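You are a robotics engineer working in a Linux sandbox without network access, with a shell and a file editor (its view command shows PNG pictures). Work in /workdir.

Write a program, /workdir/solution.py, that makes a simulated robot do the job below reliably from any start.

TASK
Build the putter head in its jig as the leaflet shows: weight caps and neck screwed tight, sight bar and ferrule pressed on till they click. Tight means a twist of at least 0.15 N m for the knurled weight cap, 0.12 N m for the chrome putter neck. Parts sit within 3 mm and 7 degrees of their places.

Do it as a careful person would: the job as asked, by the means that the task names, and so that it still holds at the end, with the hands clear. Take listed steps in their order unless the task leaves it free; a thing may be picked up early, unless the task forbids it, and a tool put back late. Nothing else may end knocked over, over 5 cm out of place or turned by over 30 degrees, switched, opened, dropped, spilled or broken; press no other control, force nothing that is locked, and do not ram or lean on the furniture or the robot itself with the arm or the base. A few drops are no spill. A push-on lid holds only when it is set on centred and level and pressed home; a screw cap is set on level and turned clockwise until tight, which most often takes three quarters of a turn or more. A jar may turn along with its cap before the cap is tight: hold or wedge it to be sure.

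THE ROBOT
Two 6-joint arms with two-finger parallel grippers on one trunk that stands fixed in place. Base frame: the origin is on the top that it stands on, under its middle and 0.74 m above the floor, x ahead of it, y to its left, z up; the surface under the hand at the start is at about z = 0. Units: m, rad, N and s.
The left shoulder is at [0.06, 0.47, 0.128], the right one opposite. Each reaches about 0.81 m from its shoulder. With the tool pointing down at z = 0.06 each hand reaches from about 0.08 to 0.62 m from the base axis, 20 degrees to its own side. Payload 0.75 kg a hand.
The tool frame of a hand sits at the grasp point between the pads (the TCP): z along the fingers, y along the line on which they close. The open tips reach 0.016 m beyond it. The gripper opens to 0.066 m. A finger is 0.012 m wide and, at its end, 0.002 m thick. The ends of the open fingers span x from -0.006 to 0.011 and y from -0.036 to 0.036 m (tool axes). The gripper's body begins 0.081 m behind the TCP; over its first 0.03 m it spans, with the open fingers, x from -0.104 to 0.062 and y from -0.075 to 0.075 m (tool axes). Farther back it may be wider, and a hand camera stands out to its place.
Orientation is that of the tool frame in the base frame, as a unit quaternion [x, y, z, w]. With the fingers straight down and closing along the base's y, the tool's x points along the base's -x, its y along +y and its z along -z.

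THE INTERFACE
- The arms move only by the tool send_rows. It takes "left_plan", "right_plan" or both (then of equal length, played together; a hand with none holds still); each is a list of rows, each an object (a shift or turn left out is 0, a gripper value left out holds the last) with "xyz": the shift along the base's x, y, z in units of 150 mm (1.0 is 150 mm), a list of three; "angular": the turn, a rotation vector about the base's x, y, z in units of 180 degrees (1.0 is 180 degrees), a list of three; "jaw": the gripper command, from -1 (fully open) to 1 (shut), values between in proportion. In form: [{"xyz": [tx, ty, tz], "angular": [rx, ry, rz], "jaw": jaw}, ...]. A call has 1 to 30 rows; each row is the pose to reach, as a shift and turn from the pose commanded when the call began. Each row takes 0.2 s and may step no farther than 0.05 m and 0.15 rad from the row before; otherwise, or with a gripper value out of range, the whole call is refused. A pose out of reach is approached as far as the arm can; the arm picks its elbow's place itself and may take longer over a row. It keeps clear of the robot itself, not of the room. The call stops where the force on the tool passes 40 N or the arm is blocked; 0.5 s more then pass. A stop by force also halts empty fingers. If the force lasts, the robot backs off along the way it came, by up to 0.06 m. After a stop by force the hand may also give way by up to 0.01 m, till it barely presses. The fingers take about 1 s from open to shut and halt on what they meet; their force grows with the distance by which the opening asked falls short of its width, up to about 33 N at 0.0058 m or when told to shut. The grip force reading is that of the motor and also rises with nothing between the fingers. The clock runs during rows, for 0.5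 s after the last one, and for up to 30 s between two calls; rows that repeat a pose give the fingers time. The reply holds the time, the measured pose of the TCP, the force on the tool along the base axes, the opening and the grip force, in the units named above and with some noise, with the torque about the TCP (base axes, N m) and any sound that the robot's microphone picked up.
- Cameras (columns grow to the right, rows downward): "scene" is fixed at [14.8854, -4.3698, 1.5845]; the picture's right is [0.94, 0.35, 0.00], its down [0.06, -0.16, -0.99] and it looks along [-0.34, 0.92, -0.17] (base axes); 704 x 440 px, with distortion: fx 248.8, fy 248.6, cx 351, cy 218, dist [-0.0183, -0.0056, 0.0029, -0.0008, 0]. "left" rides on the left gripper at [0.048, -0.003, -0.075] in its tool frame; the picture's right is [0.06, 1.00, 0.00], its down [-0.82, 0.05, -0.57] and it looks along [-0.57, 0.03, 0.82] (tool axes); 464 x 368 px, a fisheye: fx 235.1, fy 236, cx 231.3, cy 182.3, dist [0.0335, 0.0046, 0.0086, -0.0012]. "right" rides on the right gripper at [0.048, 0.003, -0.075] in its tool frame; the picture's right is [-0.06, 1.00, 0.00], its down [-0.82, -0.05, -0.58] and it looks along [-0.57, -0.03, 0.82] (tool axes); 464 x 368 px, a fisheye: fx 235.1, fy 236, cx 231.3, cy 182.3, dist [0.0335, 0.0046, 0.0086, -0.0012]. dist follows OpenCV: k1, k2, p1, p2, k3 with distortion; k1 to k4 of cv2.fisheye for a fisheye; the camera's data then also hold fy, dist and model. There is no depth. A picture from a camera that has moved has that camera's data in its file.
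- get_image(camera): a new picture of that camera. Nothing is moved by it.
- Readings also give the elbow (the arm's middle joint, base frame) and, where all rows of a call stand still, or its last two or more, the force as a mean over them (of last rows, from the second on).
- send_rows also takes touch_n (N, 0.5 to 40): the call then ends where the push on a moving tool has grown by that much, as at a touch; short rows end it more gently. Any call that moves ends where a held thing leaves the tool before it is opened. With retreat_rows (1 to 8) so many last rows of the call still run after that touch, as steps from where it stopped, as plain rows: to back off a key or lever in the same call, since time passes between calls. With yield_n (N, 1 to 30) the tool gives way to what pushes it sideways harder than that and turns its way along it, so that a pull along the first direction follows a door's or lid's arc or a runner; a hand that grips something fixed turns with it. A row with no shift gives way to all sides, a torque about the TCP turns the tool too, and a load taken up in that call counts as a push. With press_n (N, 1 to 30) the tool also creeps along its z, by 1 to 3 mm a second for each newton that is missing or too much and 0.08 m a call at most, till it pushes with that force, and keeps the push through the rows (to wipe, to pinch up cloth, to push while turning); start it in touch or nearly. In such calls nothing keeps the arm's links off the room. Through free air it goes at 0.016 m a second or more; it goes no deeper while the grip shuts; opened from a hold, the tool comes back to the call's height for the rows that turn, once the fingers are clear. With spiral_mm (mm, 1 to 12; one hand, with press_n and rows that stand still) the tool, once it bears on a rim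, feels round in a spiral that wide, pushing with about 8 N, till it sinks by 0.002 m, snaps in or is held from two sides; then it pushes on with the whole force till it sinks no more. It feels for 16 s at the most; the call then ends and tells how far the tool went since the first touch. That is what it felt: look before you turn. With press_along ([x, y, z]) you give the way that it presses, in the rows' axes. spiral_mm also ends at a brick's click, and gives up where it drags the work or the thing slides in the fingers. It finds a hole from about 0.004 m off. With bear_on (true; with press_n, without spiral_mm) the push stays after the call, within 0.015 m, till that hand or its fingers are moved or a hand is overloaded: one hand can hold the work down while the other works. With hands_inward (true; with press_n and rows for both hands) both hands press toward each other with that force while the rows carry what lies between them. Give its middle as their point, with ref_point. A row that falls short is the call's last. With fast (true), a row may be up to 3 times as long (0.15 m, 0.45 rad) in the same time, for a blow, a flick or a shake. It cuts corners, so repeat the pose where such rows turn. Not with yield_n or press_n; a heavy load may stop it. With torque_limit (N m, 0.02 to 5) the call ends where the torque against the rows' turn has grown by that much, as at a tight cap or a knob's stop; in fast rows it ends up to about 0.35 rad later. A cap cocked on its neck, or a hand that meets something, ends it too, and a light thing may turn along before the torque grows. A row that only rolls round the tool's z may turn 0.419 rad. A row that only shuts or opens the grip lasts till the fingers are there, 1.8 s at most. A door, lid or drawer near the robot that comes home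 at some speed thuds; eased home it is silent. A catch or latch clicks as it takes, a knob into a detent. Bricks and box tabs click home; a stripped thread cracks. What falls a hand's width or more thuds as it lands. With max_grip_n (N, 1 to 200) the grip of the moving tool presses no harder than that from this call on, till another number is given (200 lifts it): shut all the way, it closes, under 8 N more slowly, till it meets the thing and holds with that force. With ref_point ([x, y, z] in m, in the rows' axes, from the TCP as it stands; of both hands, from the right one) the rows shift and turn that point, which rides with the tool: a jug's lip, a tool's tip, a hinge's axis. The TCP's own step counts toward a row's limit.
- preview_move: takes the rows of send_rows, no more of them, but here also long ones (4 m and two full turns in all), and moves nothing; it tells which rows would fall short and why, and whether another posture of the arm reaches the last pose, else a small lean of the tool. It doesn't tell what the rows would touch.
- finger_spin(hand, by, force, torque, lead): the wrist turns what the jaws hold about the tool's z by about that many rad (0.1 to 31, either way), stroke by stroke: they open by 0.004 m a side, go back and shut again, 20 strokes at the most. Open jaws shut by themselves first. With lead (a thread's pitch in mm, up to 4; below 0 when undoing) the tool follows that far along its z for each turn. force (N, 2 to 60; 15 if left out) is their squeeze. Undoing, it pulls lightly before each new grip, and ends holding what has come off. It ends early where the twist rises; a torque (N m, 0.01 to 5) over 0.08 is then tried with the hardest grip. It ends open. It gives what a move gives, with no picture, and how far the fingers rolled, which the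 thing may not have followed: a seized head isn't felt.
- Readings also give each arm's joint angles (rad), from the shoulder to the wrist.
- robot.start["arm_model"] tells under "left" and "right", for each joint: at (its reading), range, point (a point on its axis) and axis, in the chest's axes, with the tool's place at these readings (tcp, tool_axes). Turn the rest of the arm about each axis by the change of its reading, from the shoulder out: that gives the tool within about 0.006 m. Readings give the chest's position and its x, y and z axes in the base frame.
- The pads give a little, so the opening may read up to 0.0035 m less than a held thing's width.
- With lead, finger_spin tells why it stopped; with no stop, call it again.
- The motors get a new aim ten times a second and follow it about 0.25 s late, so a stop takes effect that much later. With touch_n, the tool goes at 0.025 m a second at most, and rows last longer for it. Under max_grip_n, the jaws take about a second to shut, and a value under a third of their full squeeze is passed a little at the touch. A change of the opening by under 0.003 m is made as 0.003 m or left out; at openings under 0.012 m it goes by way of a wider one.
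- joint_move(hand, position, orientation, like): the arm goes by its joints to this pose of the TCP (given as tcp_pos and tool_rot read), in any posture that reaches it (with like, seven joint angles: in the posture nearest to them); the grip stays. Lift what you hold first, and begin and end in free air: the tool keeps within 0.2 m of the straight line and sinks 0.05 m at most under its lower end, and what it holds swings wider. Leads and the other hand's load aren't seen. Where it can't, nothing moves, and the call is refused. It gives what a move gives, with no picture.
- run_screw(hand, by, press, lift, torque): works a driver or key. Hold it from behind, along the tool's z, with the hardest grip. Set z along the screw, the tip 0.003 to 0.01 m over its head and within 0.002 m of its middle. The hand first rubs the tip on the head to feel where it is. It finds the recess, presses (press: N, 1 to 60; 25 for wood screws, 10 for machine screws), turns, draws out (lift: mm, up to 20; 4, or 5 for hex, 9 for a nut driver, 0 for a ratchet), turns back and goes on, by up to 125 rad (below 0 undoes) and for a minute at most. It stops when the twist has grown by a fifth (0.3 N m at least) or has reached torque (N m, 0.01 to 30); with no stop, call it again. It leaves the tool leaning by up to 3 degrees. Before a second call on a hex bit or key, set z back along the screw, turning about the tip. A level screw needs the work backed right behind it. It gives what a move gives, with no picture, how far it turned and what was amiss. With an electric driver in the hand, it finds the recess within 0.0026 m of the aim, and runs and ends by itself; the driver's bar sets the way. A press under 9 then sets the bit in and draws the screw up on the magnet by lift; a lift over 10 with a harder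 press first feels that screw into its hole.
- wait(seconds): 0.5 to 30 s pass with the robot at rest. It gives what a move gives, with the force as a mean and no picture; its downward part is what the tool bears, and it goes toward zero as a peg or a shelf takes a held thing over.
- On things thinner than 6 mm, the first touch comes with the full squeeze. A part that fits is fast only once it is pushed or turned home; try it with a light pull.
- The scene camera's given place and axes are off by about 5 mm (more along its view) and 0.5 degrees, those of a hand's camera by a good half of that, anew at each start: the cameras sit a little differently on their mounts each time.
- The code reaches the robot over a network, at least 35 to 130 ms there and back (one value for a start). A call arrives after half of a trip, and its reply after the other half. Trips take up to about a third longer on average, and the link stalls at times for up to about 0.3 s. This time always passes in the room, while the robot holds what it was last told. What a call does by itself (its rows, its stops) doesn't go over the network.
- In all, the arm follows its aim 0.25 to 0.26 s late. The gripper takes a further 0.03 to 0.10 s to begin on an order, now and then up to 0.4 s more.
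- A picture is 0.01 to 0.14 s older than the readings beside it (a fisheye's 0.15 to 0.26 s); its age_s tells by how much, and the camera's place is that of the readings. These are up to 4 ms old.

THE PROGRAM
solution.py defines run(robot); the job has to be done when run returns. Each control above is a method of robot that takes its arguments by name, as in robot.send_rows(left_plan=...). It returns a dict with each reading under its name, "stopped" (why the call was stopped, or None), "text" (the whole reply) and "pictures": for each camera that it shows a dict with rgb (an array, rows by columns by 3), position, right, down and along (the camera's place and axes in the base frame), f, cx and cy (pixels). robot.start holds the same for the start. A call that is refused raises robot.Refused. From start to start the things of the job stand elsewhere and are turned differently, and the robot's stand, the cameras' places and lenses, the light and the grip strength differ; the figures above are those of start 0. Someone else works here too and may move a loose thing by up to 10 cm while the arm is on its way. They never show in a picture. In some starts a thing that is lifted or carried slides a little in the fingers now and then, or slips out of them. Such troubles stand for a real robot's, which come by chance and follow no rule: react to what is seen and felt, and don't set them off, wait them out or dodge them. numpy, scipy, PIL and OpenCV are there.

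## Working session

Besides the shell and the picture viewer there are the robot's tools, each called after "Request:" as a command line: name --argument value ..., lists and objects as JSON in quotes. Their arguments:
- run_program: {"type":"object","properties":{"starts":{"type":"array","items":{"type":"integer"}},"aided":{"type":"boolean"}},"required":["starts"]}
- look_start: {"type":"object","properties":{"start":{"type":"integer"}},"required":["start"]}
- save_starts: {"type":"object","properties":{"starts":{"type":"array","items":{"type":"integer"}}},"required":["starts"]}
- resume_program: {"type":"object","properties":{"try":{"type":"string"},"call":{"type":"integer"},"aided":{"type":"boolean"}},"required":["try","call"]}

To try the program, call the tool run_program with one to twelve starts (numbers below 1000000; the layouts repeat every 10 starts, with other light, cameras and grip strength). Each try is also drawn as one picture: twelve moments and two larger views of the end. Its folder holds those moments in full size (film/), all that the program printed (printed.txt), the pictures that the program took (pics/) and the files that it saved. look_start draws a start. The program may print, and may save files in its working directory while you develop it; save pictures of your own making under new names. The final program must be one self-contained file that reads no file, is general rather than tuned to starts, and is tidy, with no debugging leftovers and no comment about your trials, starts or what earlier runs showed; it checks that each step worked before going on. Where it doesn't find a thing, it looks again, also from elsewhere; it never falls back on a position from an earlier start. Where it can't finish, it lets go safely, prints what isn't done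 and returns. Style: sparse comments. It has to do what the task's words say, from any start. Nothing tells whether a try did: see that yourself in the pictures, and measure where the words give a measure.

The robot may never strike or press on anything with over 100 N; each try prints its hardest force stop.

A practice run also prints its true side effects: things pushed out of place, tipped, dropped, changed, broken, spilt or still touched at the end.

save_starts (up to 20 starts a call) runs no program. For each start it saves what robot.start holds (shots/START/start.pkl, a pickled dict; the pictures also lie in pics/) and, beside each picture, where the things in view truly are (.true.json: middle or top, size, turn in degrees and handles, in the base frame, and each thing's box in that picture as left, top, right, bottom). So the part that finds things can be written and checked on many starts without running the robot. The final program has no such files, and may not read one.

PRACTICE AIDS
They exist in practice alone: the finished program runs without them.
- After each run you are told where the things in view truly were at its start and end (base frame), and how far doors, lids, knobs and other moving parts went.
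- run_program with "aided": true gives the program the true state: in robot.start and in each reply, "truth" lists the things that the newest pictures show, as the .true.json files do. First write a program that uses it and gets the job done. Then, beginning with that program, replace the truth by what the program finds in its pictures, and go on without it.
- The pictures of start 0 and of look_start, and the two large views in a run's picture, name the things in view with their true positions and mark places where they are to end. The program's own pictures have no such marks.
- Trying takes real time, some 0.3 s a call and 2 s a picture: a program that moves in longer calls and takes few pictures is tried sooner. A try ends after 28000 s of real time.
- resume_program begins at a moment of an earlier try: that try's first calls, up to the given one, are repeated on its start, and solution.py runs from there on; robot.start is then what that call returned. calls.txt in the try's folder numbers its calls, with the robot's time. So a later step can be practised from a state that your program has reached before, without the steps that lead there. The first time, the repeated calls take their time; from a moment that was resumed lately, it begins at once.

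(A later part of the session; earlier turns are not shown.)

```bash
cd /workdir && cat src/g_job.py
```

```text
# ---------------------------------------------------------------- the job

class Seat:
    """Where a part belongs (mm): it enters `entry` above its place, within `play`, and is let go `short` of it."""

    def __init__(self, part, base, place, entry, play, short=0, lead=(0, 0, 0), second=None, twist=None, clicks=False):
        self.part, self.base, self.T = part, base, at_mm(*place)
        self.entry, self.play, self.short, self.lead = entry * MM, play * MM, short * MM, np.array(lead) * MM
        self.second, self.twist, self.clicks = second and second * MM, twist, clicks
        self.filled, self.loose, self.easy, self.slipped = False, False, [0.11] * 3, 0

    def world(self):
        return self.base.world() @ self.T

    def height(self):
        """How far the part is above its place."""
        return (apply(self.part.world(), self.lead) - apply(self.world(), self.lead))[2]

    def astray(self):
        return norm((apply(self.part.world(), self.lead) - apply(self.world(), self.lead))[:2])

    def here(self, turn=0.0):
        """The seat's pose, slid to where the part has entered and turned about that point."""
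        R, at = rot(UP * turn) @ self.world()[:3, :3], apply(self.part.world(), self.lead)
        return pose(np.r_[at[:2], self.world()[2, 3]] - R @ self.lead, R)


def leaflet_steps(kit):
    frame, deck = kit.frame, BAR_TOP + PLATE_THICK
    steps = [Seat(frame, kit.jig, (0, 5, JIG_TOP), 9, 1.4),
             Seat(kit.damper, frame, (0, POCKET_Y, 6), 14, 1.0, short=7),
             Seat(kit.insert, frame, (0, SLOT_Y, 3), 17, 0.6, short=4)]
    for pair, z, twist in ((kit.brass, WING_TOP, None), (kit.red, WING_TOP + 8, None), (kit.caps, WING_TOP + 16, 0.15)):
        steps += [Seat(part, frame, (s * STUD_X, STUD_Y, z), STUD_TOP - z, 1.1, twist=twist) for part, s in zip(pair, (1, -1))]
    return steps + [
        Seat(kit.plate, frame, (0, PIN_Y, BAR_TOP), NECK_STUD_TOP - BAR_TOP, 1.0, lead=(PIN_X, 0, 0), second=PIN_TOP - BAR_TOP),
        Seat(kit.bar, frame, (0, PIN_Y + 45, deck), 2.4, 0.6, clicks=True),
        Seat(kit.neck, frame, (PIN_X, PIN_Y, deck), NECK_STUD_TOP - deck, 1.1, twist=0.12),
        Seat(kit.ferrule, frame, (PIN_X, PIN_Y, deck + NECK_SHOULDER), NECK_TOP - NECK_SHOULDER, 0.8, clicks=True)]


HOPS = [(0, 0)] + [(r * np.cos(a * DEG), r * np.sin(a * DEG)) for r, angles in (
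    (1.2, (0, 180, 60, 240, 120, 300)), (2.4, (0, 180)), (2.1, (30, 210, 330, 150, 90, 270))) for a in angles]


class Job(Cell):
    def prepare(self):
        self.survey()
        arm, T = self.vantage(self.kit.jig.T[:3, 3], 0.0)
        self.travel(arm, T, WIDEST)
        if not self.orient(arm, arm.look(), self.kit.jig):
            raise Failed("the jig isn't found")

    def install(self, seat):
        """Gets one part fast in its seat, going on from wherever it lies when something goes wrong."""
        troubles = []
        for _ in range(20):
            try:
                if not seat.filled:
                    self.bring(seat)
                if seat.filled:
                    return self.finish(seat)
            except (Failed, self.robot.Refused) as e:
                troubles.append(str(e))
                note("TROUBLE", seat.part.name, repr(e))  # dev
                self.recover(seat, isinstance(e, Lost))
                if troubles.count(str(e)) > (8 if isinstance(e, Lost) else 2):
                    raise
        raise Failed(f"the {seat.part.name} doesn't get into its place")

    def bring(self, seat):
        """Carries the part into its seat, or to a place on the table from which that can be done."""
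        part = seat.part
        if part in self.missing:
            self.find(part, [raised(seat.world(), h) for h in (0, seat.entry / 2)])
            if seat.astray() < 2.5 * MM and seat.height() < seat.entry - MM and tilt_of(part.world()) < 7 * DEG:
                part.attach(seat.base)
                seat.T = min((T for T, _ in likenesses(part.name, seat.T)), key=lambda T: norm(gap(T, part.T)[3:]))
                seat.filled, seat.loose = True, bool(seat.twist or seat.clicks)
                return
        arm, hold, start, end, direct = self.next_carry(part, raised(seat.world(), seat.short))
        self.grip(arm, part, hold, start)
        arm.held = part
        arm.rise(0.012, step=0.004)
        arm.rise(0.015)
        if not direct:
            fallen = posture(part) != UPRIGHT
            self.set_down(arm, end)
            return self.missing.add(part) if fallen else None
        seat.T = inv(seat.base.world()) @ raised(end, -seat.short)
        self.enter(arm, seat)
        seat.filled, seat.loose = True, bool(seat.twist or seat.clicks and not arm.clicked)
        if seat.twist and not hold.lean:
            self.screw(arm, seat)
        else:
            self.release(arm, seat)

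    def finish(self, seat):
        """Fastens a part that is in its seat, and makes sure that it is home."""
        part = seat.part
        if seat.loose and seat.twist:
            starts = likenesses(part.name, part.world())
            _, *plan = self.carry_plan(part, holds(part.name, [0]), starts, starts)
            if not plan:
                raise Failed(f"no arm reaches the {part.name} from above")
            self.grip(plan[0], part, plan[1], plan[2])
            self.screw(plan[0], seat)
        if seat.loose:
            self.tamp(seat)
        proud = self.proud(seat)
        if seat.short and proud > 1.2 * MM:
            proud = min(self.tamp(seat), self.proud(seat))
        if seat.loose or proud > 3 * MM and part.name not in ROUND and not seat.clicks:
            seat.filled = False
            raise Failed(f"the {part.name} isn't home")
        part.T = seat.T

    def recover(self, seat, lost):
        """Empties the hand and takes it up from the work."""
        arm, lost = self.busy(), lost and not (seat.filled and seat.twist)
        try:
            if arm.held and not lost and not seat.filled:
                arm.rise(0.03)
                self.put_aside(arm)
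        except (Failed, self.robot.Refused):
            lost = True
        if seat.filled and not lost:
            seat.part.parent, seat.part.T = seat.base, seat.T
        elif lost:
            seat.filled = False
            self.mirages += [(seat.part.middle(), posture(seat.part))] * (seat.part in self.unconfirmed)
            seat.part.attach(None)
            self.missing.add(seat.part)
        try:
            arm.let_go()
            arm.rise(max(0.005, 0.08 - arm.tool.T[2, 3]))
        except (Failed, self.robot.Refused):
            arm.resync()

    # ------------------------------------------------------------ taking and setting down

    def grip(self, arm, part, hold, start):
        part.place(start)
        self.travel(arm, raised(start @ hold.T, HOVER), WIDEST)
        for height, reach in ((0.02, 24), (0, 10)):
            if not self.locate(arm, part, reach):
                raise Lost(f"the {part.name} isn't where it was")
            goal = part.world() @ hold.T
            self.tried += [goal] * (height == 0)
            if self.effort(arm, goal, hold.width, part, 2 * MM) == np.inf:
                raise Failed(f"the {part.name} can't be taken this way")
            if height:
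                arm.line(raised(goal, height))
        openings = np.minimum(hold.width + np.array([12, 8, 5]) * MM, WIDEST)
        arm.open(max(openings, key=lambda w: min(arm.room(arm.angles(goal), w, self.nearby(goal, part))[0], 1.5 * MM)))
        arm.line(goal, 0.008)
        if not arm.steer(goal, TIPS, 0.6 * MM):
            raise Lost(f"the fingers don't get round the {part.name}")
        self.shut(arm, part, hold.width)
        self.locate(arm, part, 2)
        part.attach(arm.tool)
        self.tried.pop()
        self.unconfirmed.discard(part)
        note(" in hand vs plan", show6(gap(part.T, inv(hold.T))))  # dev

    def shut(self, arm, part, width):
        arm.open(0)
        note("shut", arm.width / MM, arm.force)  # dev
        if not -3.8 * MM < arm.width - width < 2.8 * MM or arm.width < 1.5 * MM:
            raise Lost(f"the fingers missed the {part.name}")

    def set_down(self, arm, end):
        part = arm.held
        self.travel(arm, raised(end, 0.02) @ inv(part.T))
        self.check_hold(arm, arm.look())
        snap(arm, "down " + part.name)  # dev
        arm.line(raised(end, 0.005) @ inv(part.T))
        arm.line(raised(end, -0.005) @ inv(part.T), 0.003, touching=True)
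        note("set down", show6(gap(part.world(), end)))  # dev
        there = pose(np.r_[part.world()[:2, 3], end[2, 3]], end[:3, :3])
        arm.let_go()
        part.parent, part.T = None, there
        arm.rise(0.028, step=0.007)
        if part in self.landmarks:
            self.bearings.forget(part, 4, 2)

    def put_aside(self, arm):
        part = arm.held
        rest = resting(part, posture(part))
        ends = [flat(*P, yaw_of(part.world() @ inv(rest))) @ rest for P in self.free_spots(part, [arm], 6)]
        self.set_down(arm, min(ends, key=lambda T: self.effort(arm, raised(T, 2 * MM) @ inv(part.T), arm.width, part)))

    def release(self, arm, seat):
        """Leaves the part in its seat."""
        proud = seat.height() if seat.loose else 0.0
        arm.let_go()
        seat.part.parent, seat.part.T = seat.base, raised(seat.T, max(proud, 0.0))
        arm.rise(0.028, step=0.007)

    # ------------------------------------------------------------ seating

    def check_work(self, arm):
        """Looks at the jig, at the frame in it, and at the part in the fingers."""
        view, frame = arm.look(), self.kit.frame
        if not self.orient(arm, view, self.kit.jig):
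            raise Failed("the jig isn't seen")
        if frame.parent is self.kit.jig:
            match = fit(view, self.scene(arm), self.family(frame), frame, sigma(0.2, 0.2, rz=0.2), reaches=(2, 2))
            frame.T = match.T if match.share > 0.4 else frame.T
            note(" frame", match.share, show(frame.T))  # dev
        if arm.held:
            self.check_hold(arm, view)
            snap(arm, "over " + arm.held.name)  # dev
        return view

    def probe(self, arm, seat, place, entry, span, depth, wiggles=()):
        """Aims the held part at a place and lets it down; tells whether it sank by `depth` below `entry`."""
        part = arm.held
        goal, point = raised(place, entry) @ inv(part.T), apply(part.T, seat.lead)
        arm.steer(goal, point, max(0.3 * MM, seat.play / 3), 0.003, span)
        arm.follow([arm.dipped(point, apply(goal, point)[2] - d * MM) for d in (-1, 2, 5)], touching=True)
        note("PROBE", part.name, show6(gap(place, seat.world())), "->", show6(gap(part.world(), raised(seat.world(), entry))), arm.force)  # dev
        for radii in wiggles:
            if entry - seat.height() > depth or seat.astray() > 3 * MM:
                break
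            arm.wiggle(point, *radii)
            note(" WIGGLE", radii, show6(gap(part.world(), raised(seat.world(), entry))), arm.force)  # dev
        return entry - seat.height() > depth and seat.astray() < 4 * MM

    def enter(self, arm, seat):
        """Brings the held part over its seat, and feels about till it goes in."""
        part, bar = arm.held, arm.held is self.kit.bar
        self.travel(arm, raised(seat.world(), seat.entry + 0.02) @ inv(part.T))
        for height in (0.009, 0.003):
            self.check_work(arm)
            arm.line(raised(seat.world(), seat.entry + height) @ inv(part.T))
        across = yaw_of(arm.tool.T @ pose(R=DOWN)) + np.pi / 2 * (bar or part is self.kit.insert)
        span = 0 if part.name in ROUND else 0.06 if seat.second else 0.03
        depth = -2 * MM if bar else 1.8 * MM if seat.twist else 2.2 * MM
        arm.clicked = False
        for k, hop in enumerate(HOPS):
            if k % 2 == 0:
                self.check_work(arm)
            place = nudged(seat.world(), np.r_[rot(UP * across) @ [*hop, 0] * seat.play, 0, 0, 0])
            sunk = self.probe(arm, seat, place, seat.entry, span, depth, ((1, 3), (3, 4.5)))
            if (sunk and self.descend(arm, seat)) or (seat.clicks and arm.clicked):
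                return
            arm.ease()
            arm.rise(seat.entry + 0.0035 - seat.height(), step=0.004)
        raise Failed(f"the {part.name} doesn't go into its place")

    def descend(self, arm, seat):
        """Takes a part that has entered down to its place; tells whether it may be let go."""
        part = arm.held
        if part is self.kit.bar:
            return self.press(arm, part.T[:3, 3], lambda: arm.clicked, (8, 13, 19, 26), seat.height)
        if seat.second:
            for turn in (0, 0.7, -0.7, 1.4, -1.4, None):
                if turn is None:
                    return False
                place = seat.here(turn * DEG)
                arm.line(raised(place, seat.second + 0.003) @ inv(part.T), 0.004, touching=True)
                if self.probe(arm, seat, place, seat.second, 0.09, 2.2 * MM):
                    break
        turn = wrap(yaw_of(part.world()) - yaw_of(seat.world()))
        arm.line(raised(seat.here(turn), seat.short - 0.002) @ inv(part.T), 0.004, touching=True)
        note("descended", part.name, seat.height() / MM, arm.force)  # dev
        if seat.twist:
            return seat.height() < seat.entry - 1.8 * MM
        if seat.clicks:
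            self.press(arm, part.T[:3, 3], lambda: arm.clicked, (14, 20, 26), seat.height)
            return seat.height() < 6 * MM
        enough = seat.short + (2 * MM if seat.short else 1.2 * MM)
        self.press(arm, part.T[:3, 3], lambda: seat.height() < enough, (9, 14, 20) if seat.short else (8, 13), seat.height)
        return seat.height() < enough + 1.2 * MM

    def press(self, arm, point, done, forces, height):
        """Bears down with growing force till it is done, or the fingers have slid past the part."""
        for force in forces:
            if done() or height() < -2 * MM or not arm.push(point, force):
                break
            note(" push", force, height() / MM, arm.force, arm.width / MM)  # dev
        return done()

    def screw(self, arm, seat):
        """Turns the gripped part clockwise in strokes of the wrist, till it bears more than the twist that it needs."""
        part, width = seat.part, GRIPS[seat.part.name][0][2] * MM
        way = -np.sign(arm.jacobian(arm.q)[1][5, 5])
        first, last = self.roll_range(arm, part, width + 10 * MM)[::int(way)]
        arm.held, part.parent, part.T = None, seat.base, seat.T
        for _ in range(20):
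            self.stroke(arm, seat, way, last)
            if not seat.loose:
                return self.release(arm, seat)
            arm.let_go(10 * MM)
            arm.follow([arm.q - ROLL * way * (way * (arm.q[5] - first) // (60 * DEG) * 60 * DEG)])
            upright = rot(UP * yaw_of(arm.tool.T @ pose(R=DOWN))) @ DOWN
            arm.steer(pose(seat.world()[:3, 3] + UP * 4 * MM - upright @ SCREW_TIPS, upright), TIPS, 0.8 * MM)
            self.shut(arm, part, width)
        raise Failed(f"the {part.name} doesn't get tight")

    def stroke(self, arm, seat, way, last):
        """Turns as far as one grip allows. The twist is what the torque reads above its level in easy turning."""
        arm.push(TIPS, 5)
        wanted, twist, strained, width = seat.twist + max(0.0, 0.06 - 0.02 * seat.slipped), 0.0, [], arm.width
        while way * (last - arm.q[5]) > 0.1:
            before = arm.tool.T[:2, 3]
            reading = arm.twist(way * min(0.1 if strained else 0.3, way * (last - arm.q[5])))
            twist = reading - np.median(seat.easy)
            note(" twist", arm.q[5], twist, arm.torque, "h", (arm.tool.T[2, 3] - TIP - seat.world()[2, 3]) / MM, norm((arm.tool.T - seat.world())[:2, 3]) / MM, arm.force, arm.width / MM)  # dev
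            if twist > wanted and np.mean([reading, arm.twist(0), arm.twist(0)]) - np.median(seat.easy) > wanted:
                note("TIGHT", twist, np.median(seat.easy), len(seat.easy), arm.torque, seat.slipped)  # dev
                seat.loose = False
                return
            if twist < 0.1 and not strained:
                seat.easy.append(reading)
            else:
                strained.append(arm.tool.T[:2, 3])
            if len(strained) > 12 or norm(arm.tool.T[:2, 3] - (strained + [before])[0]) > 2 * MM or arm.width < width - 2 * MM:
                seat.slipped += bool(strained)
                note("SLIP", len(strained))  # dev
                return
            strained = strained if twist > 0.06 else []

    def roll_range(self, arm, part, width):
        """The wrist angles between which the hand can roll here without meeting anything."""
        things, ends = self.nearby(arm.tool.T, part), []
        for step in (-0.15, 0.15):
            q = arm.q.copy()
            while abs(q[5] + step) < 2.8 and arm.room(q + ROLL * step, width, things)[1] > min(8 * MM, arm.room(q, width, things)[1] - 1e-5):
                q[5] += step
            ends.append(q[5])
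        note("roll range", ends, arm.q[5])  # dev
        return ends

    def proud(self, seat):
        """How far a part that was let go stands above its place; where it isn't seen, it looks from elsewhere."""
        arm, part = self.busy(), seat.part
        part.T = seat.T
        arm.open()
        for turn in (0, 90, -90):
            if turn:
                arm, T = self.vantage(part.middle(), yaw_of(arm.tool.T @ pose(R=DOWN)) + turn * DEG)
                self.travel(arm, T, WIDEST)
            nudges = grid(z=(12, 1)) + np.eye(6)[2] * 10 * MM
            match = best_fit(self.check_work(arm), self.scene(arm), [part], part, sigma(0.6, 0.6, 3, 0.3, 0.3, 0.3), nudges, loyalty=0.12)
            note("PROUD", part.name, match.share, show6(gap(match.T, seat.T)))  # dev
            snap(arm, "free " + part.name)  # dev
            if match.share > 0.35:
                part.T = match.T
                return seat.height()
        if (seat.twist or seat.clicks) and not seat.loose:
            return 0.0
        raise Lost(f"the {part.name} isn't seen in its place")

    def tamp(self, seat):
        """Pushes a part home with the fingertips; tells how far above its place it then stands."""
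        part, poses = seat.part, likenesses(seat.part.name, seat.part.world())
        top, width = part.corners[:, 2].max() / MM, 9 * (part is self.kit.ferrule)
        _, *plan = self.carry_plan(part, holds(part.name, LEANS, [((0, 0, top + 1), 0, width)]), poses, poses)
        if not plan:
            raise Failed(f"no arm reaches the {part.name}")
        arm, hold, start, _ = plan
        part.place(start)
        self.travel(arm, raised(start @ hold.T, 0.015), hold.width)
        self.check_work(arm)
        goal = raised(part.world() @ hold.T, 0.002)
        arm.line(goal)
        arm.steer(goal, TIPS, 0.6 * MM)
        home = raised(goal, -0.003 - seat.height())
        arm.clicked = False
        arm.line(raised(home, -0.002), 0.003, touching=True)

        def height():
            return arm.tool.T[2, 3] - home[2, 3]
        note("tamp", show6(gap(arm.tool.T, home)), arm.force)  # dev
        self.press(arm, TIPS, lambda: arm.clicked if seat.clicks else height() < 0.7 * MM, (12, 19, 26, 33), height)
        seat.loose, left = seat.clicks and not arm.clicked, height()
        arm.ease()
        arm.rise(0.03)
        return left


def run(robot):
    job = Job(robot)
    steps = leaflet_steps(job.kit)
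    try:
        job.prepare()
        while steps:
            job.install(steps[0])
            steps.pop(0)
    except (Failed, robot.Refused) as e:
        print(f"Not finished: {e}. Not fitted: {', '.join(seat.part.name for seat in steps)}.")
    try:
        for arm in job.arms:
            if not arm.parked:
                job.park(arm)
    except (Failed, robot.Refused) as e:
        print(f"The arms aren't parked: {e}.")
```

```bash
cd /workdir && for f in dfind.py dfeat.py dscore.py dshow.py x_drop.py devtail.py dev.py build.py ck.py dig.py ed.py; do echo "=== $f"; cat tools/$f; done; cat /tmp/t3.py; ls /tmp/df | head -50
```

```text
=== dfind.py
"""dfind.py RUN:START ... -> /tmp/df/RUN_START.pkl with fitted hypotheses for every find shot"""
exec(open('/workdir/tools/ck.py').read())
import json,re
def pics(d):
    ns=[int(l.split()[0]) for l in open(d+'/calls.txt') if 'get_image' in l]
    fs=sorted([f for f in glob.glob(d+'/pics/*.png') if int(os.path.basename(f).split('_')[0])>0],key=lambda f:int(os.path.basename(f).split('_')[0]))
    return dict(zip(ns,fs))
def cases(r,st):
    d=f'/workdir/runs/{r:03d}_start{st}';L=pickle.load(open(d+'/log.pkl','rb'));F=pics(d)
    job=Job(NS(start=L['start'],Refused=Exception));kit=job.kit;B=kit.bodies+[kit.leaflet];seats=leaflet_steps(kit)
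    for s in L['snaps']:
        if s['tag']!='shot': continue
        step=max(k for k,c in L['ckpt'].items() if c['call']<=s['n']);seat=seats[step];part=seat.part
        for b,T in zip(B,s['bodies']): b.parent=None;b.T=T.copy()
        job.missing={B[k] for k in L['ckpt'][step]['missing']}|{part}
        pic=json.load(open(F[s['n']][:-4]+'.json'));pic['rgb']=cv2.imread(F[s['n']])[...,::-1].copy()
        H=[]
        for g in (1,-1):
            f,k=finger_solids(g);T=s['tool']@pose((0,g*s['width']/2,0));H+=[Body('finger',f,T),Body('knuckle',k,T)]
        view=View(pic,Body('camera',[],s['tool']@s['cam']))
        c=[t for t in s['truth'] if KEY[part.name] in t['name'] and all(norm(np.array(t['centre'])+[.003,.002,0]-b.middle())>0.008 for b in job.things() if b.name==part.name)]
        yield job,seat,s,(view,H+[kit.leaflet]),c
if __name__=='__main__':
    os.makedirs('/tmp/df',exist_ok=True)
    for a in sys.argv[1:]:
        r,st=map(int,a.split(':'));out={}
        for job,seat,s,shot,c in cases(r,st):
            part=seat.part;centre=apply(s['tool'],TIPS)*[1,1,0];hyp=[]
            hints=[raised(seat.world(),h) for h in (0,seat.entry/2)] if norm(seat.world()[:2,3]-centre[:2])<0.12 else []
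            for k,part.T in enumerate(job.guesses(shot,part,centre,0.16)+hints):
                job.likelihood(shot,part,6);hyp.append(part.T.copy())
            out[s['n']]=hyp
        pickle.dump(out,open(f'/tmp/df/{r}_{st}.pkl','wb'));print(a,len(out),'shots')
=== dfeat.py
__name__='x';exec(open('/workdir/tools/dfind.py').read())
def feats(job,shot,part):
    view,scene=shot[0],job.things()+shot[1]
    e=Edges(view,scene+[part],[part])
    if len(e.local)<5: return None
    e.match(2);shift,score=e.peaks(np.zeros(len(e.uv)),1.0);ok=np.minimum(1,score/0.4)*np.exp(-0.5*(shift/0.9)**2)
    a,b,m=(view.predict(scene,e.uv+s*e.normal)[0] for s in (-2.5,2.5,0))
    old=(norm(a-b)>8)|(norm(a-m)>8)|(m[:,0]<0)
    uv=view.project(apply(part.world(),part.corners));lo,hi=uv.min(0),uv.max(0);pad=0.25*(hi-lo).mean()
    uv=np.stack(np.meshgrid(*np.linspace(lo-pad,hi+pad,48).T),-1).reshape(-1,2)
    colour,owner=view.predict([part]+scene,uv);behind,bo=view.predict(scene,uv);alone=view.predict([part],uv)[1]==0
    seen=tones(view.sample(uv[None])[0]/view.gain)
    P=apply(part.world(),part.corners*0.8+0.2*part.corners.mean(0));mid=part.middle()[None]
    pen=-min(b.distance(np.vstack([P])).min() for b in job.things())
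    return dict(w=e.weight,ok=ok,old=old,colour=colour,mine=(owner==0)&view.inside(uv,1),alone=alone,behind=behind,seen=seen,ins=view.inside(uv,1),pen=pen,cell=np.prod((hi-lo+2*pad)/47),vague=np.isin(bo,[k for k,b in enumerate(scene) if b.name in VAGUE+('finger',)]))
for a in sys.argv[1:]:
    r,st=map(int,a.split(':'));H=pickle.load(open(f'/tmp/df/{r}_{st}.pkl','rb'));out=[]
    for job,seat,s,shot,c in cases(r,st):
        part=seat.part;rows=[]
        for part.T in H[s['n']]:
            f=feats(job,shot,part)
            if f is None: continue
            d=min([(norm(np.array(t['centre'])+[.003,.002,0]-part.middle()),t['tilt']) for t in c],default=(9,0))
            f.update(T=part.T.copy(),dist=d[0],ttilt=d[1],tilt=tilt_of(part.T)/DEG,posture=posture(part),mid=part.middle());rows.append(f)
        out.append(dict(id=f"{a}:{s['n']}",name=part.name,truth=c,rows=rows))
    pickle.dump(out,open(f'/tmp/df/{r}_{st}_f.pkl','wb'))
=== dscore.py
exec(open('/workdir/tools/ck.py').read())
D=sum((pickle.load(open(f,'rb')) for f in sorted(glob.glob('/tmp/df/*_f.pkl'))),[])
def good(c,f):
    fold=lambda t:min(t,180-t)
    return f['dist']<0.0065 and abs(fold(f['tilt'])-fold(f['ttilt']))<30
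def old(c,f):
    m=f['mine']
    if m.sum()<20: return 0
    seen,behind,colour=f['seen'][m],f['behind'][m],f['colour'][m]
    absent=np.where(behind[:,0]<0,1.5,norm(seen-tones(np.abs(behind))));there=np.where(colour[:,0]<0,1.0,np.minimum(norm(seen-tones(np.abs(colour))),5))
    return f['w']@f['ok']/(f['w'].sum()+3)*np.mean(1/(1+np.exp(np.clip(2*(there-np.minimum(absent,4.5)),-9,9))))
def report(score,verbose=0):
    R={}
    for c in D:
        s=[(score(c,f),good(c,f),k) for k,f in enumerate(c['rows'])]
        pos=max([x for x in s if x[1]],default=(None,));far=max([x for x in s if c['rows'][x[2]]['dist']>0.02],default=(0,0,0));near=max([x for x in s if not x[1] and c['rows'][x[2]]['dist']<=0.02],default=(0,0,0))
        R.setdefault(c['name'],[]).append((pos[0],far[0],near[0],c['id'],bool(c['truth'])))
    for n,r in R.items():
        p=np.array([x[0] for x in r if x[0] is not None]);f=np.array([x[1] for x in r])
        print('%-12s n=%d/%d/%d pos'%(n,len(p),sum(x[4] for x in r),len(r)),np.percentile(p,[0,10,25,50]),'far',np.sort(f)[::-1][:5],'lost to far',sum(x[0] is not None and x[1]>x[0] for x in r),'to near',sum(x[0] is not None and x[2]>x[0] for x in r))
        if verbose: print('   low',[(x[3],round(x[0],2)) for x in sorted([x for x in r if x[0] is not None])[:3]],'high',[(x[3],round(x[1],2)) for x in sorted(r,key=lambda x:-x[1])[:3]])
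=== dshow.py
def showcases(items,score,cols=6,size=90,scale=3):
    """items: (id, 'pos'|'far'|'near'|'best')"""
    import json
    sys.path.insert(0,'/workdir/tools');from mont import mont
    g={'__name__':'x'};exec(open('/workdir/tools/dfind.py').read(),g);ims={}
    for run in {i.rsplit(':',1)[0] for i,_ in items}:
        for job,seat,s,shot,c in g['cases'](*map(int,run.split(':'))):
            for i,kind in items:
                if i!=f"{run}:{s['n']}": continue
                c=[c for c in D if c['id']==i][0]
                rows=[f for f in c['rows'] if kind=='best' or (good(c,f) if kind=='pos' else f['dist']>0.02 if kind=='far' else not good(c,f) and f['dist']<=0.02)]
                f=max(rows,key=lambda f:score(c,f));part=seat.part;part.T=f['T'];v=shot[0]
                e=g['Edges'](v,job.things()+shot[1]+[part],[part]);e.match(2);uv0=v.project(part.middle()).astype(int)-size//2
                im=np.pad(((v.rgb/255)**0.7*255).astype(np.uint8),((size,size),(size,size),(0,0)))[uv0[1]+size:uv0[1]+2*size,uv0[0]+size:uv0[0]+2*size,::-1]
                im=cv2.resize(im,None,fx=scale,fy=scale,interpolation=cv2.INTER_CUBIC).copy()
                for p,ok in zip((e.uv-uv0+0.5)*scale,f['ok'] if len(f['ok'])==len(e.uv) else np.ones(len(e.uv))): cv2.circle(im,(int(p[0]),int(p[1])),1,(0,255,0) if ok>.5 else (255,0,255),-1)
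                cv2.putText(im,f"{i} {kind} {score(c,f):.2f}",(4,14),0,0.5,(0,255,255),1);ims[i,kind]=im
    mont([ims[k] for k in items],'/workdir/view/a.png',cols,1)
=== x_drop.py

# dev test: drop each part once on its way, then let the normal code recover
BUDGET, SKIP = 2600, True
RNG, DROPPED = [], set()
TUMBLE, ONLY = 0.65, None
real_enter, real_screw, real_find = Job.enter, Job.screw, Cell.find


def enter(job, arm, seat):
    part = arm.held
    if not RNG:
        RNG.append(np.random.default_rng(int(abs(job.robot.start["left_tcp_pos"][0] * 1e4 + job.robot.start["right_tcp_pos"][1] * 1e6))))
    rng = RNG[0]
    if part in DROPPED or part is job.kit.insert or ONLY and part.name not in ONLY:
        return real_enter(job, arm, seat)
    DROPPED.add(part)
    goal = raised(seat.world(), seat.entry + 0.02) @ inv(part.T)
    path = job.route(arm, arm.angles(arm.reachable(goal)))
    path = path[:rng.integers(2, len(path) + 1)]
    if rng.random() < TUMBLE and part.name not in ("frame", "crown plate"):
        arm.follow(path)
        for _ in range(30):
            a = rng.random() * 2 * np.pi
            axis = part.world()[:3, 0 if part is job.kit.damper else 1] * np.sign(a - np.pi) if part.name not in ROUND else np.array([np.cos(a), np.sin(a), 0])
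            T = pose(arm.tool.T[:3, 3] + UP * 0.004 * _, rot(axis * rng.uniform(55, 70) * DEG) @ arm.tool.T[:3, :3])
            q = arm.angles(T)
            if q is not None and q[4] > 0.3 and abs(q[5]) < 2.8 and arm.room(q, WIDEST, job.obstacles(part)).min() > 0.012:
                job.travel(arm, T)
                break
        note("DROP tumbled", part.name, show(part.world()))
        arm.open(min(WIDEST, arm.width + 0.012))
        job.robot.wait(seconds=1)
    else:
        arm.follow(path[:-1])
        note("DROP plain", part.name, show(part.world()))
        w = min(WIDEST, arm.width + 0.008)
        arm.held = None
        arm.follow(path[-1:], opening=w)
    raise Lost("dropped on purpose")


Job.enter = enter
=== devtail.py


import pickle, time, traceback, base64
np.set_printoptions(suppress=True, linewidth=200, precision=2)
CALLS, SNAPS, CELL, CKPT, TRUTH = [], [], [], {}, []
SKIP, BUDGET = False, 1500


class Spent(BaseException):
    pass


def show(T):
    flip = T[2, 2] < 0
    S = T @ pose(R=DOWN) if flip else T
    return "(%.1f %.1f %.1f y%.1f t%.1f)" % (*(T[:3, 3] / MM), yaw_of(S) / DEG, tilt_of(S) / DEG)


def show6(d):
    return "[%.2f %.2f %.2f | %.2f %.2f %.2f]" % (*(d[:3] / MM), *(d[3:] / DEG))


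LOG = open("notes.txt", "w")


def note(*a):
    print("#%d" % len(CALLS), *[("%.2f" % x if isinstance(x, (float, np.floating)) else [round(float(y), 2) for y in x] if isinstance(x, list) else x) for x in a], file=LOG, flush=True)


KEY = {"frame": "frame", "face insert": "insert", "damper": "damper", "brass ring": "brass", "red ring": "red weight", "weight cap": "cap",
       "crown plate": "crown", "sight bar": "sight", "neck": "neck", "ferrule": "ferrule", "peg board": "board", "plate rest": "rest"}


def truth_of(body):
    c = [t for t in TRUTH if KEY.get(body.name, "?") in t["name"]]
    if not c:
        return "no truth"
    t = min(c, key=lambda t: norm(np.array(t["centre"]) - body.middle()))
    return "true %s yaw %s tilt %s, est-true %s" % (np.array(t["centre"]) / MM, t["yaw"], t["tilt"], ((body.middle() - t["centre"]) / MM).round(1))


def snap(arm, tag):
    c = CELL[0]
    n = max(i for i, k in enumerate(CALLS) if k[0] == "get_image") + 1
    SNAPS.append(dict(n=n, side=arm.side, tag=tag, cam=arm.camera.T.copy(), tool=arm.tool.T.copy(), width=arm.width, q=arm.q.copy(), truth=list(TRUTH),
                      bodies=[b.world().copy() for b in c.kit.bodies + [c.kit.leaflet]], held=c.kit.bodies.index(arm.held) if arm.held else None))
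    if TRUTH and CURRENT:
        note("  truth", tag, show(CURRENT[0].world()), truth_of(CURRENT[0]))


class Recorder:
    def __init__(self, robot):
        self.robot, self.start, self.Refused = robot, robot.start, robot.Refused

    def __getattr__(self, name):
        def call(**k):
            if len(CALLS) > BUDGET:
                raise Spent()
            r = getattr(self.robot, name)(**k)
            CALLS.append((name, k, {a: b for a, b in r.items() if a != "pictures"}))
            if r.get("truth"):
                TRUTH[:] = r["truth"]["things"] if isinstance(r["truth"], dict) else r["truth"]
            extra = [l for l in r["text"].split("\n") if not l.startswith(("time", "left", "right", "chest", "head ", "stops so far")) or "out of reach" in l]
            if name != "get_image" and (extra or r["stopped"]):
                note("REPLY", name, r["stopped"], "|", " / ".join(extra))
            return r
        return call


real_run, real_init, real_install, real_prepare = run, Cell.__init__, Job.install, Job.prepare
CURRENT, DONE = [], []
ARM_STATE = ("offset", "shift", "slack", "aim", "parked")


def init(self, robot):
    CELL.append(self)
    if RESUME:
        now, robot.start = robot.start, RESUME["start"]
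    real_init(self, robot)
    if RESUME:
        robot.start = now


def state(job):
    B = job.kit.bodies + [job.kit.leaflet]
    start = dict(job.robot.start if not RESUME else RESUME["start"])
    start["pictures"] = {k: {a: b for a, b in p.items() if a != "rgb"} for k, p in start["pictures"].items()}
    start.pop("truth", None)
    return dict(start=start, bodies=[(b.T.copy(), B.index(b.parent) if b.parent in B else None) for b in B], P=job.bearings.P.copy(),
                arms=[({k: np.copy(getattr(a, k)) for k in ARM_STATE}, a.camera.T.copy()) for a in job.arms],
                missing=[B.index(b) for b in job.missing], done=len(DONE), call=len(CALLS) + (RESUME["call"] if RESUME else 0))


def prepare(job):
    if not RESUME:
        return real_prepare(job)
    B = job.kit.bodies + [job.kit.leaflet]
    for b, (T, p) in zip(B, RESUME["bodies"]):
        b.T, b.parent = T, None if p is None else B[p]
    job.bearings.P, job.missing = RESUME["P"], {B[k] for k in RESUME["missing"]}
    for a, (s, cam) in zip(job.arms, RESUME["arms"]):
        for k in ARM_STATE:
            setattr(a, k, s[k] if s[k].ndim else bool(s[k]))
        a.camera.T = cam
        if a.side + "_tcp_pos" in job.robot.start:
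            a.read(job.robot.start)


def install(job, seat):
    if RESUME and len(DONE) < RESUME["done"] or len(DONE) >= LAST:
        return DONE.append(None)
    CKPT[len(DONE)] = state(job)
    pickle.dump(dict(calls=CALLS, snaps=SNAPS, start=job.robot.start, ckpt=CKPT), open("log.pkl", "wb"))
    CURRENT[:] = [seat.part]
    n = len(CALLS)
    note("=== STEP", len(DONE), seat.part.name)
    try:
        real_install(job, seat)
        DONE.append("%s:%d" % (seat.part.name[:5], len(CALLS) - n))
    except (Failed, job.robot.Refused) as e:
        note("STEP FAILED", seat.part.name, e)
        DONE.append("%s:FAILED" % seat.part.name[:5])
        if not SKIP or seat.part is job.kit.frame:
            raise


Cell.__init__, Job.install, Job.prepare = init, install, prepare


def run(robot):
    t = time.process_time()
    try:
        real_run(Recorder(robot))
    except (Exception, Spent):
        note(traceback.format_exc())
        print(traceback.format_exc()[-400:])
    pickle.dump(dict(calls=CALLS, snaps=SNAPS, start=robot.start, ckpt=CKPT), open("log.pkl", "wb"))
    print(*[d for d in DONE if d], "calls", len(CALLS), "pics", sum(c[0] == "get_image" for c in CALLS), "cpu %.0f" % (time.process_time() - t))
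=== dev.py
import sys,json,pickle,glob,time,os
sys.path.insert(0,'/workdir/tools')
from mont import mont
def loadsrc(g,names):
    for n in names:
        exec(compile(open('/workdir/src/'+n).read(),n,'exec'),g)
=== build.py
"""build.py dev|final [last=N] [resume=RUN:START:STEP] [extra.py ...]"""
import sys,glob,pickle,base64
mode=sys.argv[1] if len(sys.argv)>1 else 'dev'
opt=dict(a.split('=') for a in sys.argv[2:] if '=' in a)
s=''.join(open(f).read() for f in sorted(glob.glob('/workdir/src/*.py')))
if mode=='final':
    s=''.join(l for l in s.splitlines(True) if not l.rstrip().endswith('# dev'))
else:
    s+=open('/workdir/tools/devtail.py').read()
    s+=f"\nLAST = {opt.get('last',99)}\nRESUME = None\n"
    if 'resume' in opt:
        r,st,k=opt['resume'].split(':')
        c=pickle.load(open(f'/workdir/runs/{int(r):03d}_start{st}/log.pkl','rb'))['ckpt'][int(k)]
        s+=f"RESUME = pickle.loads(base64.b64decode({base64.b64encode(pickle.dumps(c))!r}))\n";print('resume at call',c['call'])
    s+=''.join(open(a).read() for a in sys.argv[2:] if '=' not in a)
compile(s,'solution.py','exec')
open('/workdir/solution.py','w').write(s);print(len(s.splitlines()),'lines')
=== ck.py
"""load(run,start,step) -> job restored from a checkpoint (no robot)"""
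import sys,pickle,os,numpy as np
os.makedirs('/tmp/ck',exist_ok=True);os.chdir('/tmp/ck')
import glob
src=''.join(open(f).read() for f in sorted(glob.glob('/workdir/src/*.py')))+open('/workdir/tools/devtail.py').read()+"\nLAST=99\nRESUME=None\n"
open('/tmp/ck/sol.py','w').write(src)
exec(compile(src,'/tmp/ck/sol.py','exec'),globals())
from types import SimpleNamespace as NS
def load(run,start,step):
    global RESUME
    L=pickle.load(open(f'/workdir/runs/{run:03d}_start{start}/log.pkl','rb'))
    RESUME=L['ckpt'][step]
    job=Job(NS(start=L['start'],Refused=Exception));job.prepare()
    return job,L
=== dig.py
"""dig.py RUN:START [step ...]: digest of drops and troubles"""
import sys,re,glob
r,s=sys.argv[1].split(':');steps=[int(a) for a in sys.argv[2:]]
step=-1;n=0;last=''
for l in open(glob.glob(f'/workdir/runs/{int(r):03d}_start{s}/notes.txt')[0]):
    l=l.rstrip()
    m=re.search(r'=== STEP (\d+)',l)
    if m: step=int(m[1]);n=0
    if steps and step not in steps: continue
    body=l.split(' ',1)[-1]
    if m: print(l)
    elif body.startswith('DROP'): print(' '.join(l.split()[:3]))
    elif body.startswith('find'): last=l.split()[0]+' find '+re.sub(r'^find \D+','',body);last=re.sub(r' \(-?[\d.]+ -?[\d.]+ -?[\d.]+ y-?[\d.]+',' (',last)
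    elif 'truth find' in l: print(last,re.sub(r'.*true \[','[',l.replace('est-true [','err ')).replace('  ',' '))
    elif body.startswith('plan'):
        t=re.search(r'(\(.*?\)) (\w+) lean (\S+) w (\S+) (\w+) \((\S+) (\S+) .*?\) \((\S+) (\S+)',body)
        if t[5]=='False': print(l.split()[0],'plan',t[1],t[2],'lean',t[3],'w',t[4],'to',t[8],t[9])
    elif body.startswith('TROUBLE') and 'purpose' not in l:
        n+=1
        if n<=5: print(l.split()[0],'T',re.sub(r'.*?(Lost|Failed|Refused)',r'\1',l)[:90])
    elif 'STEP FAILED' in l or 'Error' in l: print(l[:120])
=== ed.py
def edit(p,*pairs):
    p='/workdir/'+p;s=open(p).read()
    for a,b in pairs:
        assert s.count(a)==1,(p,a,s.count(a));s=s.replace(a,b)
    open(p,'w').write(s)
def between(p,a,b,new):
    """replaces from the start of a up to (not including) b"""
    p='/workdir/'+p;s=open(p).read();assert s.count(a)==1,(a,s.count(a));i=s.index(a);j=s.index(b,i) if b else len(s)
    open(p,'w').write(s[:i]+new+s[j:])
exec(open('/workdir/tools/dscore.py').read())
report(old)
def new(c,f,bw=0.5,off=0.5,ow=0.3):
    m=f['mine']&(f['colour'][:,0]>=0)
    if m.sum()<20: return 0
    seen,behind,colour=f['seen'][m],f['behind'][m],f['colour'][m]
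    k=np.array([bw if c['name'] in GLOSSY else 1,1,1])
    absent=np.where(behind[:,0]<0,0.5,norm((seen-tones(np.abs(behind)))));there=norm((seen-tones(colour))*k)
    p=np.mean(1/(1+np.exp(np.clip(2*(np.minimum(there,4.5)+off-np.minimum(absent,4.5)),-9,9))))
    w=f['w']*np.where(f['old'],ow,1)
    return (w*~f['old'])@f['ok']/(w.sum()+3)*p*(f['pen']<0.002)
print();report(new,1)
exec(open('/workdir/tools/dshow.py').read())
showcases([(i,'pos') for i in '14:4:606 14:4:449 14:3:773 14:2:1155 14:1:1272 14:1:1167 14:4:283 14:3:428'.split()]+[(i,'far') for i in '14:3:726 14:4:624 14:3:781 14:3:1096 14:1:1164 14:1:1141 14:4:1186 14:4:1199 14:1:480 14:4:235'.split()],new,6,84,3)
14_1.pkl
14_1_f.pkl
14_2.pkl
14_2_f.pkl
14_3.pkl
14_3_f.pkl
14_4.pkl
14_4_f.pkl
```

```bash
cd /workdir; cat tools/crops.py tools/snaps.py tools/fake.py
```

```text
"""crops.py key size scale cols RUN:START:n ... : raw crops round the true place of a part"""
import sys;sys.path.insert(0,'/workdir/tools')
from snaps import *
key,size,scale,cols=sys.argv[1],int(sys.argv[2]),int(sys.argv[3]),int(sys.argv[4]);ims=[];L={}
for a in sys.argv[5:]:
    f=a.split(':');d=rundir(f[0]+':'+f[1])
    if d not in L: L[d]=pickle.load(open(d+'/log.pkl','rb'))['snaps']
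    s=[s for s in L[d] if s['n']==int(f[2])][-1];v,kit,scene,tool=restore(d,s)
    k=f[3] if len(f)>3 else key
    c=[t for t in s['truth'] if k in t['name']];aim=apply(s['tool'],TIPS)
    t=min(c,key=lambda t:norm(np.array(t['centre'])-aim))
    uv=v.project(np.array(t['centre'])+[0.003,0.002,0]).astype(int)
    im=np.pad(((v.rgb/255)**0.7*255).astype(np.uint8),((size,size),(size,size),(0,0)))[uv[1]+size//2:uv[1]+size//2+size,uv[0]+size//2:uv[0]+size//2+size,::-1]
    im=cv2.resize(im,None,fx=scale,fy=scale,interpolation=cv2.INTER_CUBIC);cv2.putText(im,f"{a} t{t['tilt']}",(4,14),0,0.5,(0,255,255),1);ims.append(im)
mont(ims,'/workdir/view/a.png',cols,1)
"""usage: snaps.py RUN n[,n..] [cols scale x0 y0 x1 y1]; n = picture call number"""
import sys;sys.path.insert(0,'/workdir/tools')
from dev import *
from types import SimpleNamespace as NS
loadsrc(globals(),['a_geom.py','b_models.py','c_see.py','d_find.py','e_arm.py','../tools/ba.py'])
def rundir(r):
    r=str(r).split(':');return glob.glob(f'/workdir/runs/{int(r[0]):03d}_start'+(r[1] if r[1:] else '*'))[0]
_ORDER={}
def loadpic(d,n,side):
    if d not in _ORDER:
        ns=[int(l.split()[0]) for l in open(d+'/calls.txt') if 'get_image' in l]
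        fs=sorted([f for f in glob.glob(d+'/pics/*.png') if int(os.path.basename(f).split('_')[0])>0],key=lambda f:int(os.path.basename(f).split('_')[0]))
        assert len(ns)==len(fs),(len(ns),len(fs));_ORDER[d]=dict(zip(ns,fs))
    f=_ORDER[d][n];j=json.load(open(f[:-4]+'.json'));j['rgb']=cv2.imread(f)[...,::-1].copy();return j
def restore(d,s):
    kit=Kit();tool=Body('tool',[],s['tool'].copy());B=kit.bodies+[kit.leaflet]
    for b,T in zip(B,s['bodies']): b.parent=None;b.T=T.copy()
    if s['held'] is not None: B[s['held']].attach(tool)
    H=[]
    for g in (1,-1):
        f,k=finger_solids(g);H.append(Body('finger',f,pose((0,g*s['width']/2,0)),tool));H.append(Body('knuckle',k,None,H[-1]))
    return View(loadpic(d,s['n'],s['side']),Body('camera',[],s['cam'],tool)),kit,B+H,tool
if __name__=='__main__':
    d=rundir(sys.argv[1]);S={s['n']:s for s in pickle.load(open(d+'/log.pkl','rb'))['snaps']}
    a=[float(x) for x in sys.argv[3:]];a+=[3,3,130,20,340,220][len(a):];ims=[]
    for n in sys.argv[2].split(','):
        raw=n.endswith('r');s=S[int(n.rstrip('r'))];v,kit,scene,tool=restore(d,s)
        im=draw(v,scene,[b for b in scene if b.name not in VAGUE][:1 if raw else None] ,int(a[1]),[int(x) for x in a[2:]]).copy()
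        if raw: im=cv2.resize(((v.rgb/255)**0.75*255).astype(np.uint8)[int(a[3]):int(a[5]),int(a[2]):int(a[4]),::-1],None,fx=int(a[1]),fy=int(a[1]),interpolation=cv2.INTER_CUBIC)
        cv2.putText(im,f"{s['n']} {s['tag']}",(4,14),0,0.5,(0,255,255),1);ims.append(im)
    mont(ims,'/workdir/view/a.png',int(a[0]),1)
"""Dry run with an ideal robot and a rendered world; catches crashes and shows the plans."""
import sys,pickle,os,numpy as np
os.makedirs('/tmp/fake',exist_ok=True);os.chdir('/tmp/fake')
src=open('/workdir/solution.py').read()
g={};exec(compile(src,'solution.py','exec'),g)
from types import SimpleNamespace as NS
G=NS(**g);MM=1e-3
from scipy.spatial.transform import Rotation
class Fake:
    class Refused(Exception): pass
    def __init__(s,st):
        s.start=st;s.ch={k:G.Chain(st,k) for k in('left','right')}
        s.q={k:np.array(st[k+'_joint angles'])[G.Chain.JOINTS] for k in s.ch};s.w={k:0.066 for k in s.ch}
    def reply(s,text=''):
        r=dict(stopped=None,text=text)
        for k,c in s.ch.items():
            T=c.pose(s.q[k]);r[k+'_joint angles']=np.insert(s.q[k],2,0);r[k+'_tcp_pos']=T[:3,3];r[k+'_tool_rot']=Rotation.from_matrix(T[:3,:3]).as_quat()
            r[k+'_ft_force']=r[k+'_wrist_torque']=np.zeros(3);r[k+'_gripper_width']=s.w[k];r[k+'_gripper_force']=0
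        return r
    def send_rows(s,left_plan=None,right_plan=None,**o):
        job=G.CELL[0];k='left' if left_plan else 'right';rows=left_plan or right_plan;arm=[a for a in job.arms if a.side==k][0]
        assert 1<=len(rows)<=30
        last=np.zeros(6)
        for r in rows:
            d=np.r_[np.array(r['xyz'])*.15,np.array(r['angular'])*np.pi]
            assert np.linalg.norm(d[:3]-last[:3])<=.05 and np.linalg.norm(G.rotvec(G.rot(d[3:])@G.rot(last[3:]).T))<=.15;last=d
        aim=s.ch[k].solve(G.nudged(s.ch[k].pose(arm.aim),last),arm.aim)
        if aim is None: print('aim out of reach');aim=arm.aim
        q=aim-arm.sag(aim);q=aim-arm.sag(q);p=arm.play(q);s.q[k]=np.clip(s.q[k],q-p,q+p)
        if 'jaw' in rows[-1]:
            w=(1-rows[-1]['jaw'])/2*.066
            if w<1e-4 and G.CURRENT and G.CURRENT[0].distance(G.apply(arm.tool.T,G.TIPS-[0,0,.002]))<.002: w=G.GRIPS[G.CURRENT[0].name][0][2]*MM-.001
            s.w[k]=w
        r=s.reply();r['heard']='snap'
        if G.CURRENT and G.CURRENT[0].name in G.SCREWED and abs(last[5])>.09 and 'jaw' not in rows[-1] and arm.width<.026 and not arm.held:
            s.turned=getattr(s,'turned',0)+abs(last[5])
        if getattr(s,'turned',0)>7: r[k+'_wrist_torque']=np.array([0,0,.4])
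        if arm.held: s.turned=0
        return r
    def wait(s,**o): return s.reply()
    def get_image(s,camera):
        job=G.CELL[0];pic=dict(s.start['pictures'][camera])
        if camera=='scene': return dict(pictures={camera:pic},text='',stopped=None)
        arm=[a for a in job.arms if a.side==camera][0];v=G.View(pic,arm.camera);h,w=pic['rgb'].shape[:2]
        uv=np.stack(np.meshgrid(np.arange(w),np.arange(h)),-1).reshape(-1,2).astype(float)
        col=v.predict(job.scene(arm),uv)[0];col[col[:,0]<0]=150
        pic['rgb']=G.cv2.GaussianBlur(col.reshape(h,w,3).astype(np.float32),(0,0),.7).astype(np.uint8)
        return dict(pictures={camera:pic},text='',stopped=None)
for n in sys.argv[1:]:
    for k in ('CELL','CALLS','DONE'): g[k].clear()
    g['run'](Fake(pickle.load(open(f'/workdir/shots/{n}/start.pkl','rb'))))
```

```bash
cd /workdir && time python3 /tmp/t3.py
```

```text
frame        n=7/10/10 pos [0.36 0.4  0.46 0.49] far [0.12 0.08 0.06 0.05 0.05] lost to far 0 to near 1
damper       n=9/31/31 pos [0.77 0.78 0.79 0.83] far [0.54 0.02 0.   0.   0.  ] lost to far 0 to near 0
brass ring   n=18/20/20 pos [0.24 0.28 0.49 0.67] far [0.67 0.55 0.35 0.18 0.04] lost to far 0 to near 4
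red ring     n=26/34/34 pos [0.29 0.63 0.66 0.71] far [0.66 0.65 0.52 0.26 0.26] lost to far 0 to near 0
weight cap   n=81/91/91 pos [0.21 0.28 0.37 0.45] far [0.59 0.48 0.39 0.37 0.37] lost to far 2 to near 1
crown plate  n=7/12/12 pos [0.63 0.67 0.74 0.8 ] far [0.17 0.12 0.11 0.09 0.09] lost to far 0 to near 0
sight bar    n=8/8/8 pos [0.47 0.55 0.61 0.73] far [0.17 0.08 0.07 0.   0.  ] lost to far 0 to near 0
neck         n=14/22/22 pos [0.25 0.29 0.31 0.35] far [0.41 0.35 0.3  0.3  0.28] lost to far 0 to near 2
ferrule      n=22/34/34 pos [0.57 0.61 0.63 0.66] far [0.43 0.37 0.37 0.36 0.35] lost to far 0 to near 0

frame        n=7/10/10 pos [0.35 0.37 0.41 0.47] far [0.06 0.05 0.05 0.04 0.04] lost to far 0 to near 0
   low [('14:3:23', np.float64(0.35)), ('14:4:21', np.float64(0.39)), ('14:2:24', np.float64(0.43))] high [('14:1:35', np.float64(0.06)), ('14:2:21', np.float64(0.05)), ('14:3:23', np.float64(0.05))]
damper       n=9/31/31 pos [0.75 0.76 0.76 0.79] far [0.54 0.   0.   0.   0.  ] lost to far 0 to near 0
   low [('14:2:177', np.float64(0.75)), ('14:3:75', np.float64(0.76)), ('14:3:78', np.float64(0.76))] high [('14:4:100', np.float64(0.54)), ('14:3:72', np.float64(0.0)), ('14:2:159', np.float64(0.0))]
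brass ring   n=18/20/20 pos [0.16 0.2  0.51 0.62] far [0.66 0.55 0.21 0.05 0.  ] lost to far 0 to near 4
   low [('14:4:283', np.float64(0.16)), ('14:4:280', np.float64(0.17)), ('14:4:293', np.float64(0.22))] high [('14:1:167', np.float64(0.66)), ('14:1:164', np.float64(0.55)), ('14:4:235', np.float64(0.21))]
red ring     n=26/34/34 pos [0.26 0.61 0.63 0.65] far [0.64 0.62 0.23 0.07 0.04] lost to far 0 to near 0
   low [('14:3:428', np.float64(0.26)), ('14:3:431', np.float64(0.39)), ('14:1:303', np.float64(0.59))] high [('14:2:374', np.float64(0.64)), ('14:2:371', np.float64(0.62)), ('14:1:480', np.float64(0.23))]
weight cap   n=81/91/91 pos [0.21 0.29 0.36 0.42] far [0.37 0.37 0.28 0.26 0.25] lost to far 0 to near 0
   low [('14:4:606', np.float64(0.21)), ('14:4:449', np.float64(0.22)), ('14:3:773', np.float64(0.24))] high [('14:3:726', np.float64(0.37)), ('14:4:624', np.float64(0.37)), ('14:3:781', np.float64(0.28))]
crown plate  n=7/12/12 pos [0.58 0.61 0.69 0.75] far [0.15 0.11 0.09 0.08 0.08] lost to far 0 to near 0
   low [('14:2:981', np.float64(0.58)), ('14:1:970', np.float64(0.64)), ('14:2:984', np.float64(0.74))] high [('14:1:967', np.float64(0.15)), ('14:2:1018', np.float64(0.11)), ('14:2:1015', np.float64(0.09))]
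sight bar    n=8/8/8 pos [0.46 0.51 0.58 0.7 ] far [0.17 0.08 0.06 0.   0.  ] lost to far 0 to near 0
   low [('14:4:1106', np.float64(0.46)), ('14:4:1109', np.float64(0.53)), ('14:3:1062', np.float64(0.6))] high [('14:1:1074', np.float64(0.17)), ('14:4:1109', np.float64(0.08)), ('14:4:1106', np.float64(0.06))]
neck         n=14/22/22 pos [0.26 0.28 0.31 0.34] far [0.31 0.28 0.27 0.27 0.25] lost to far 0 to near 1
   low [('14:2:1155', np.float64(0.26)), ('14:1:1272', np.float64(0.26)), ('14:1:1167', np.float64(0.31))] high [('14:3:1096', np.float64(0.31)), ('14:1:1164', np.float64(0.28)), ('14:1:1141', np.float64(0.27))]
ferrule      n=22/34/34 pos [0.55 0.58 0.61 0.63] far [0.31 0.25 0.25 0.25 0.23] lost to far 0 to near 0
   low [('14:1:1490', np.float64(0.55)), ('14:2:1327', np.float64(0.58)), ('14:2:1353', np.float64(0.58))] high [('14:4:1186', np.float64(0.31)), ('14:4:1199', np.float64(0.25)), ('14:2:1353', np.float64(0.25))]
real	0m4.238s
user	0m3.995s
sys	0m0.350s
```

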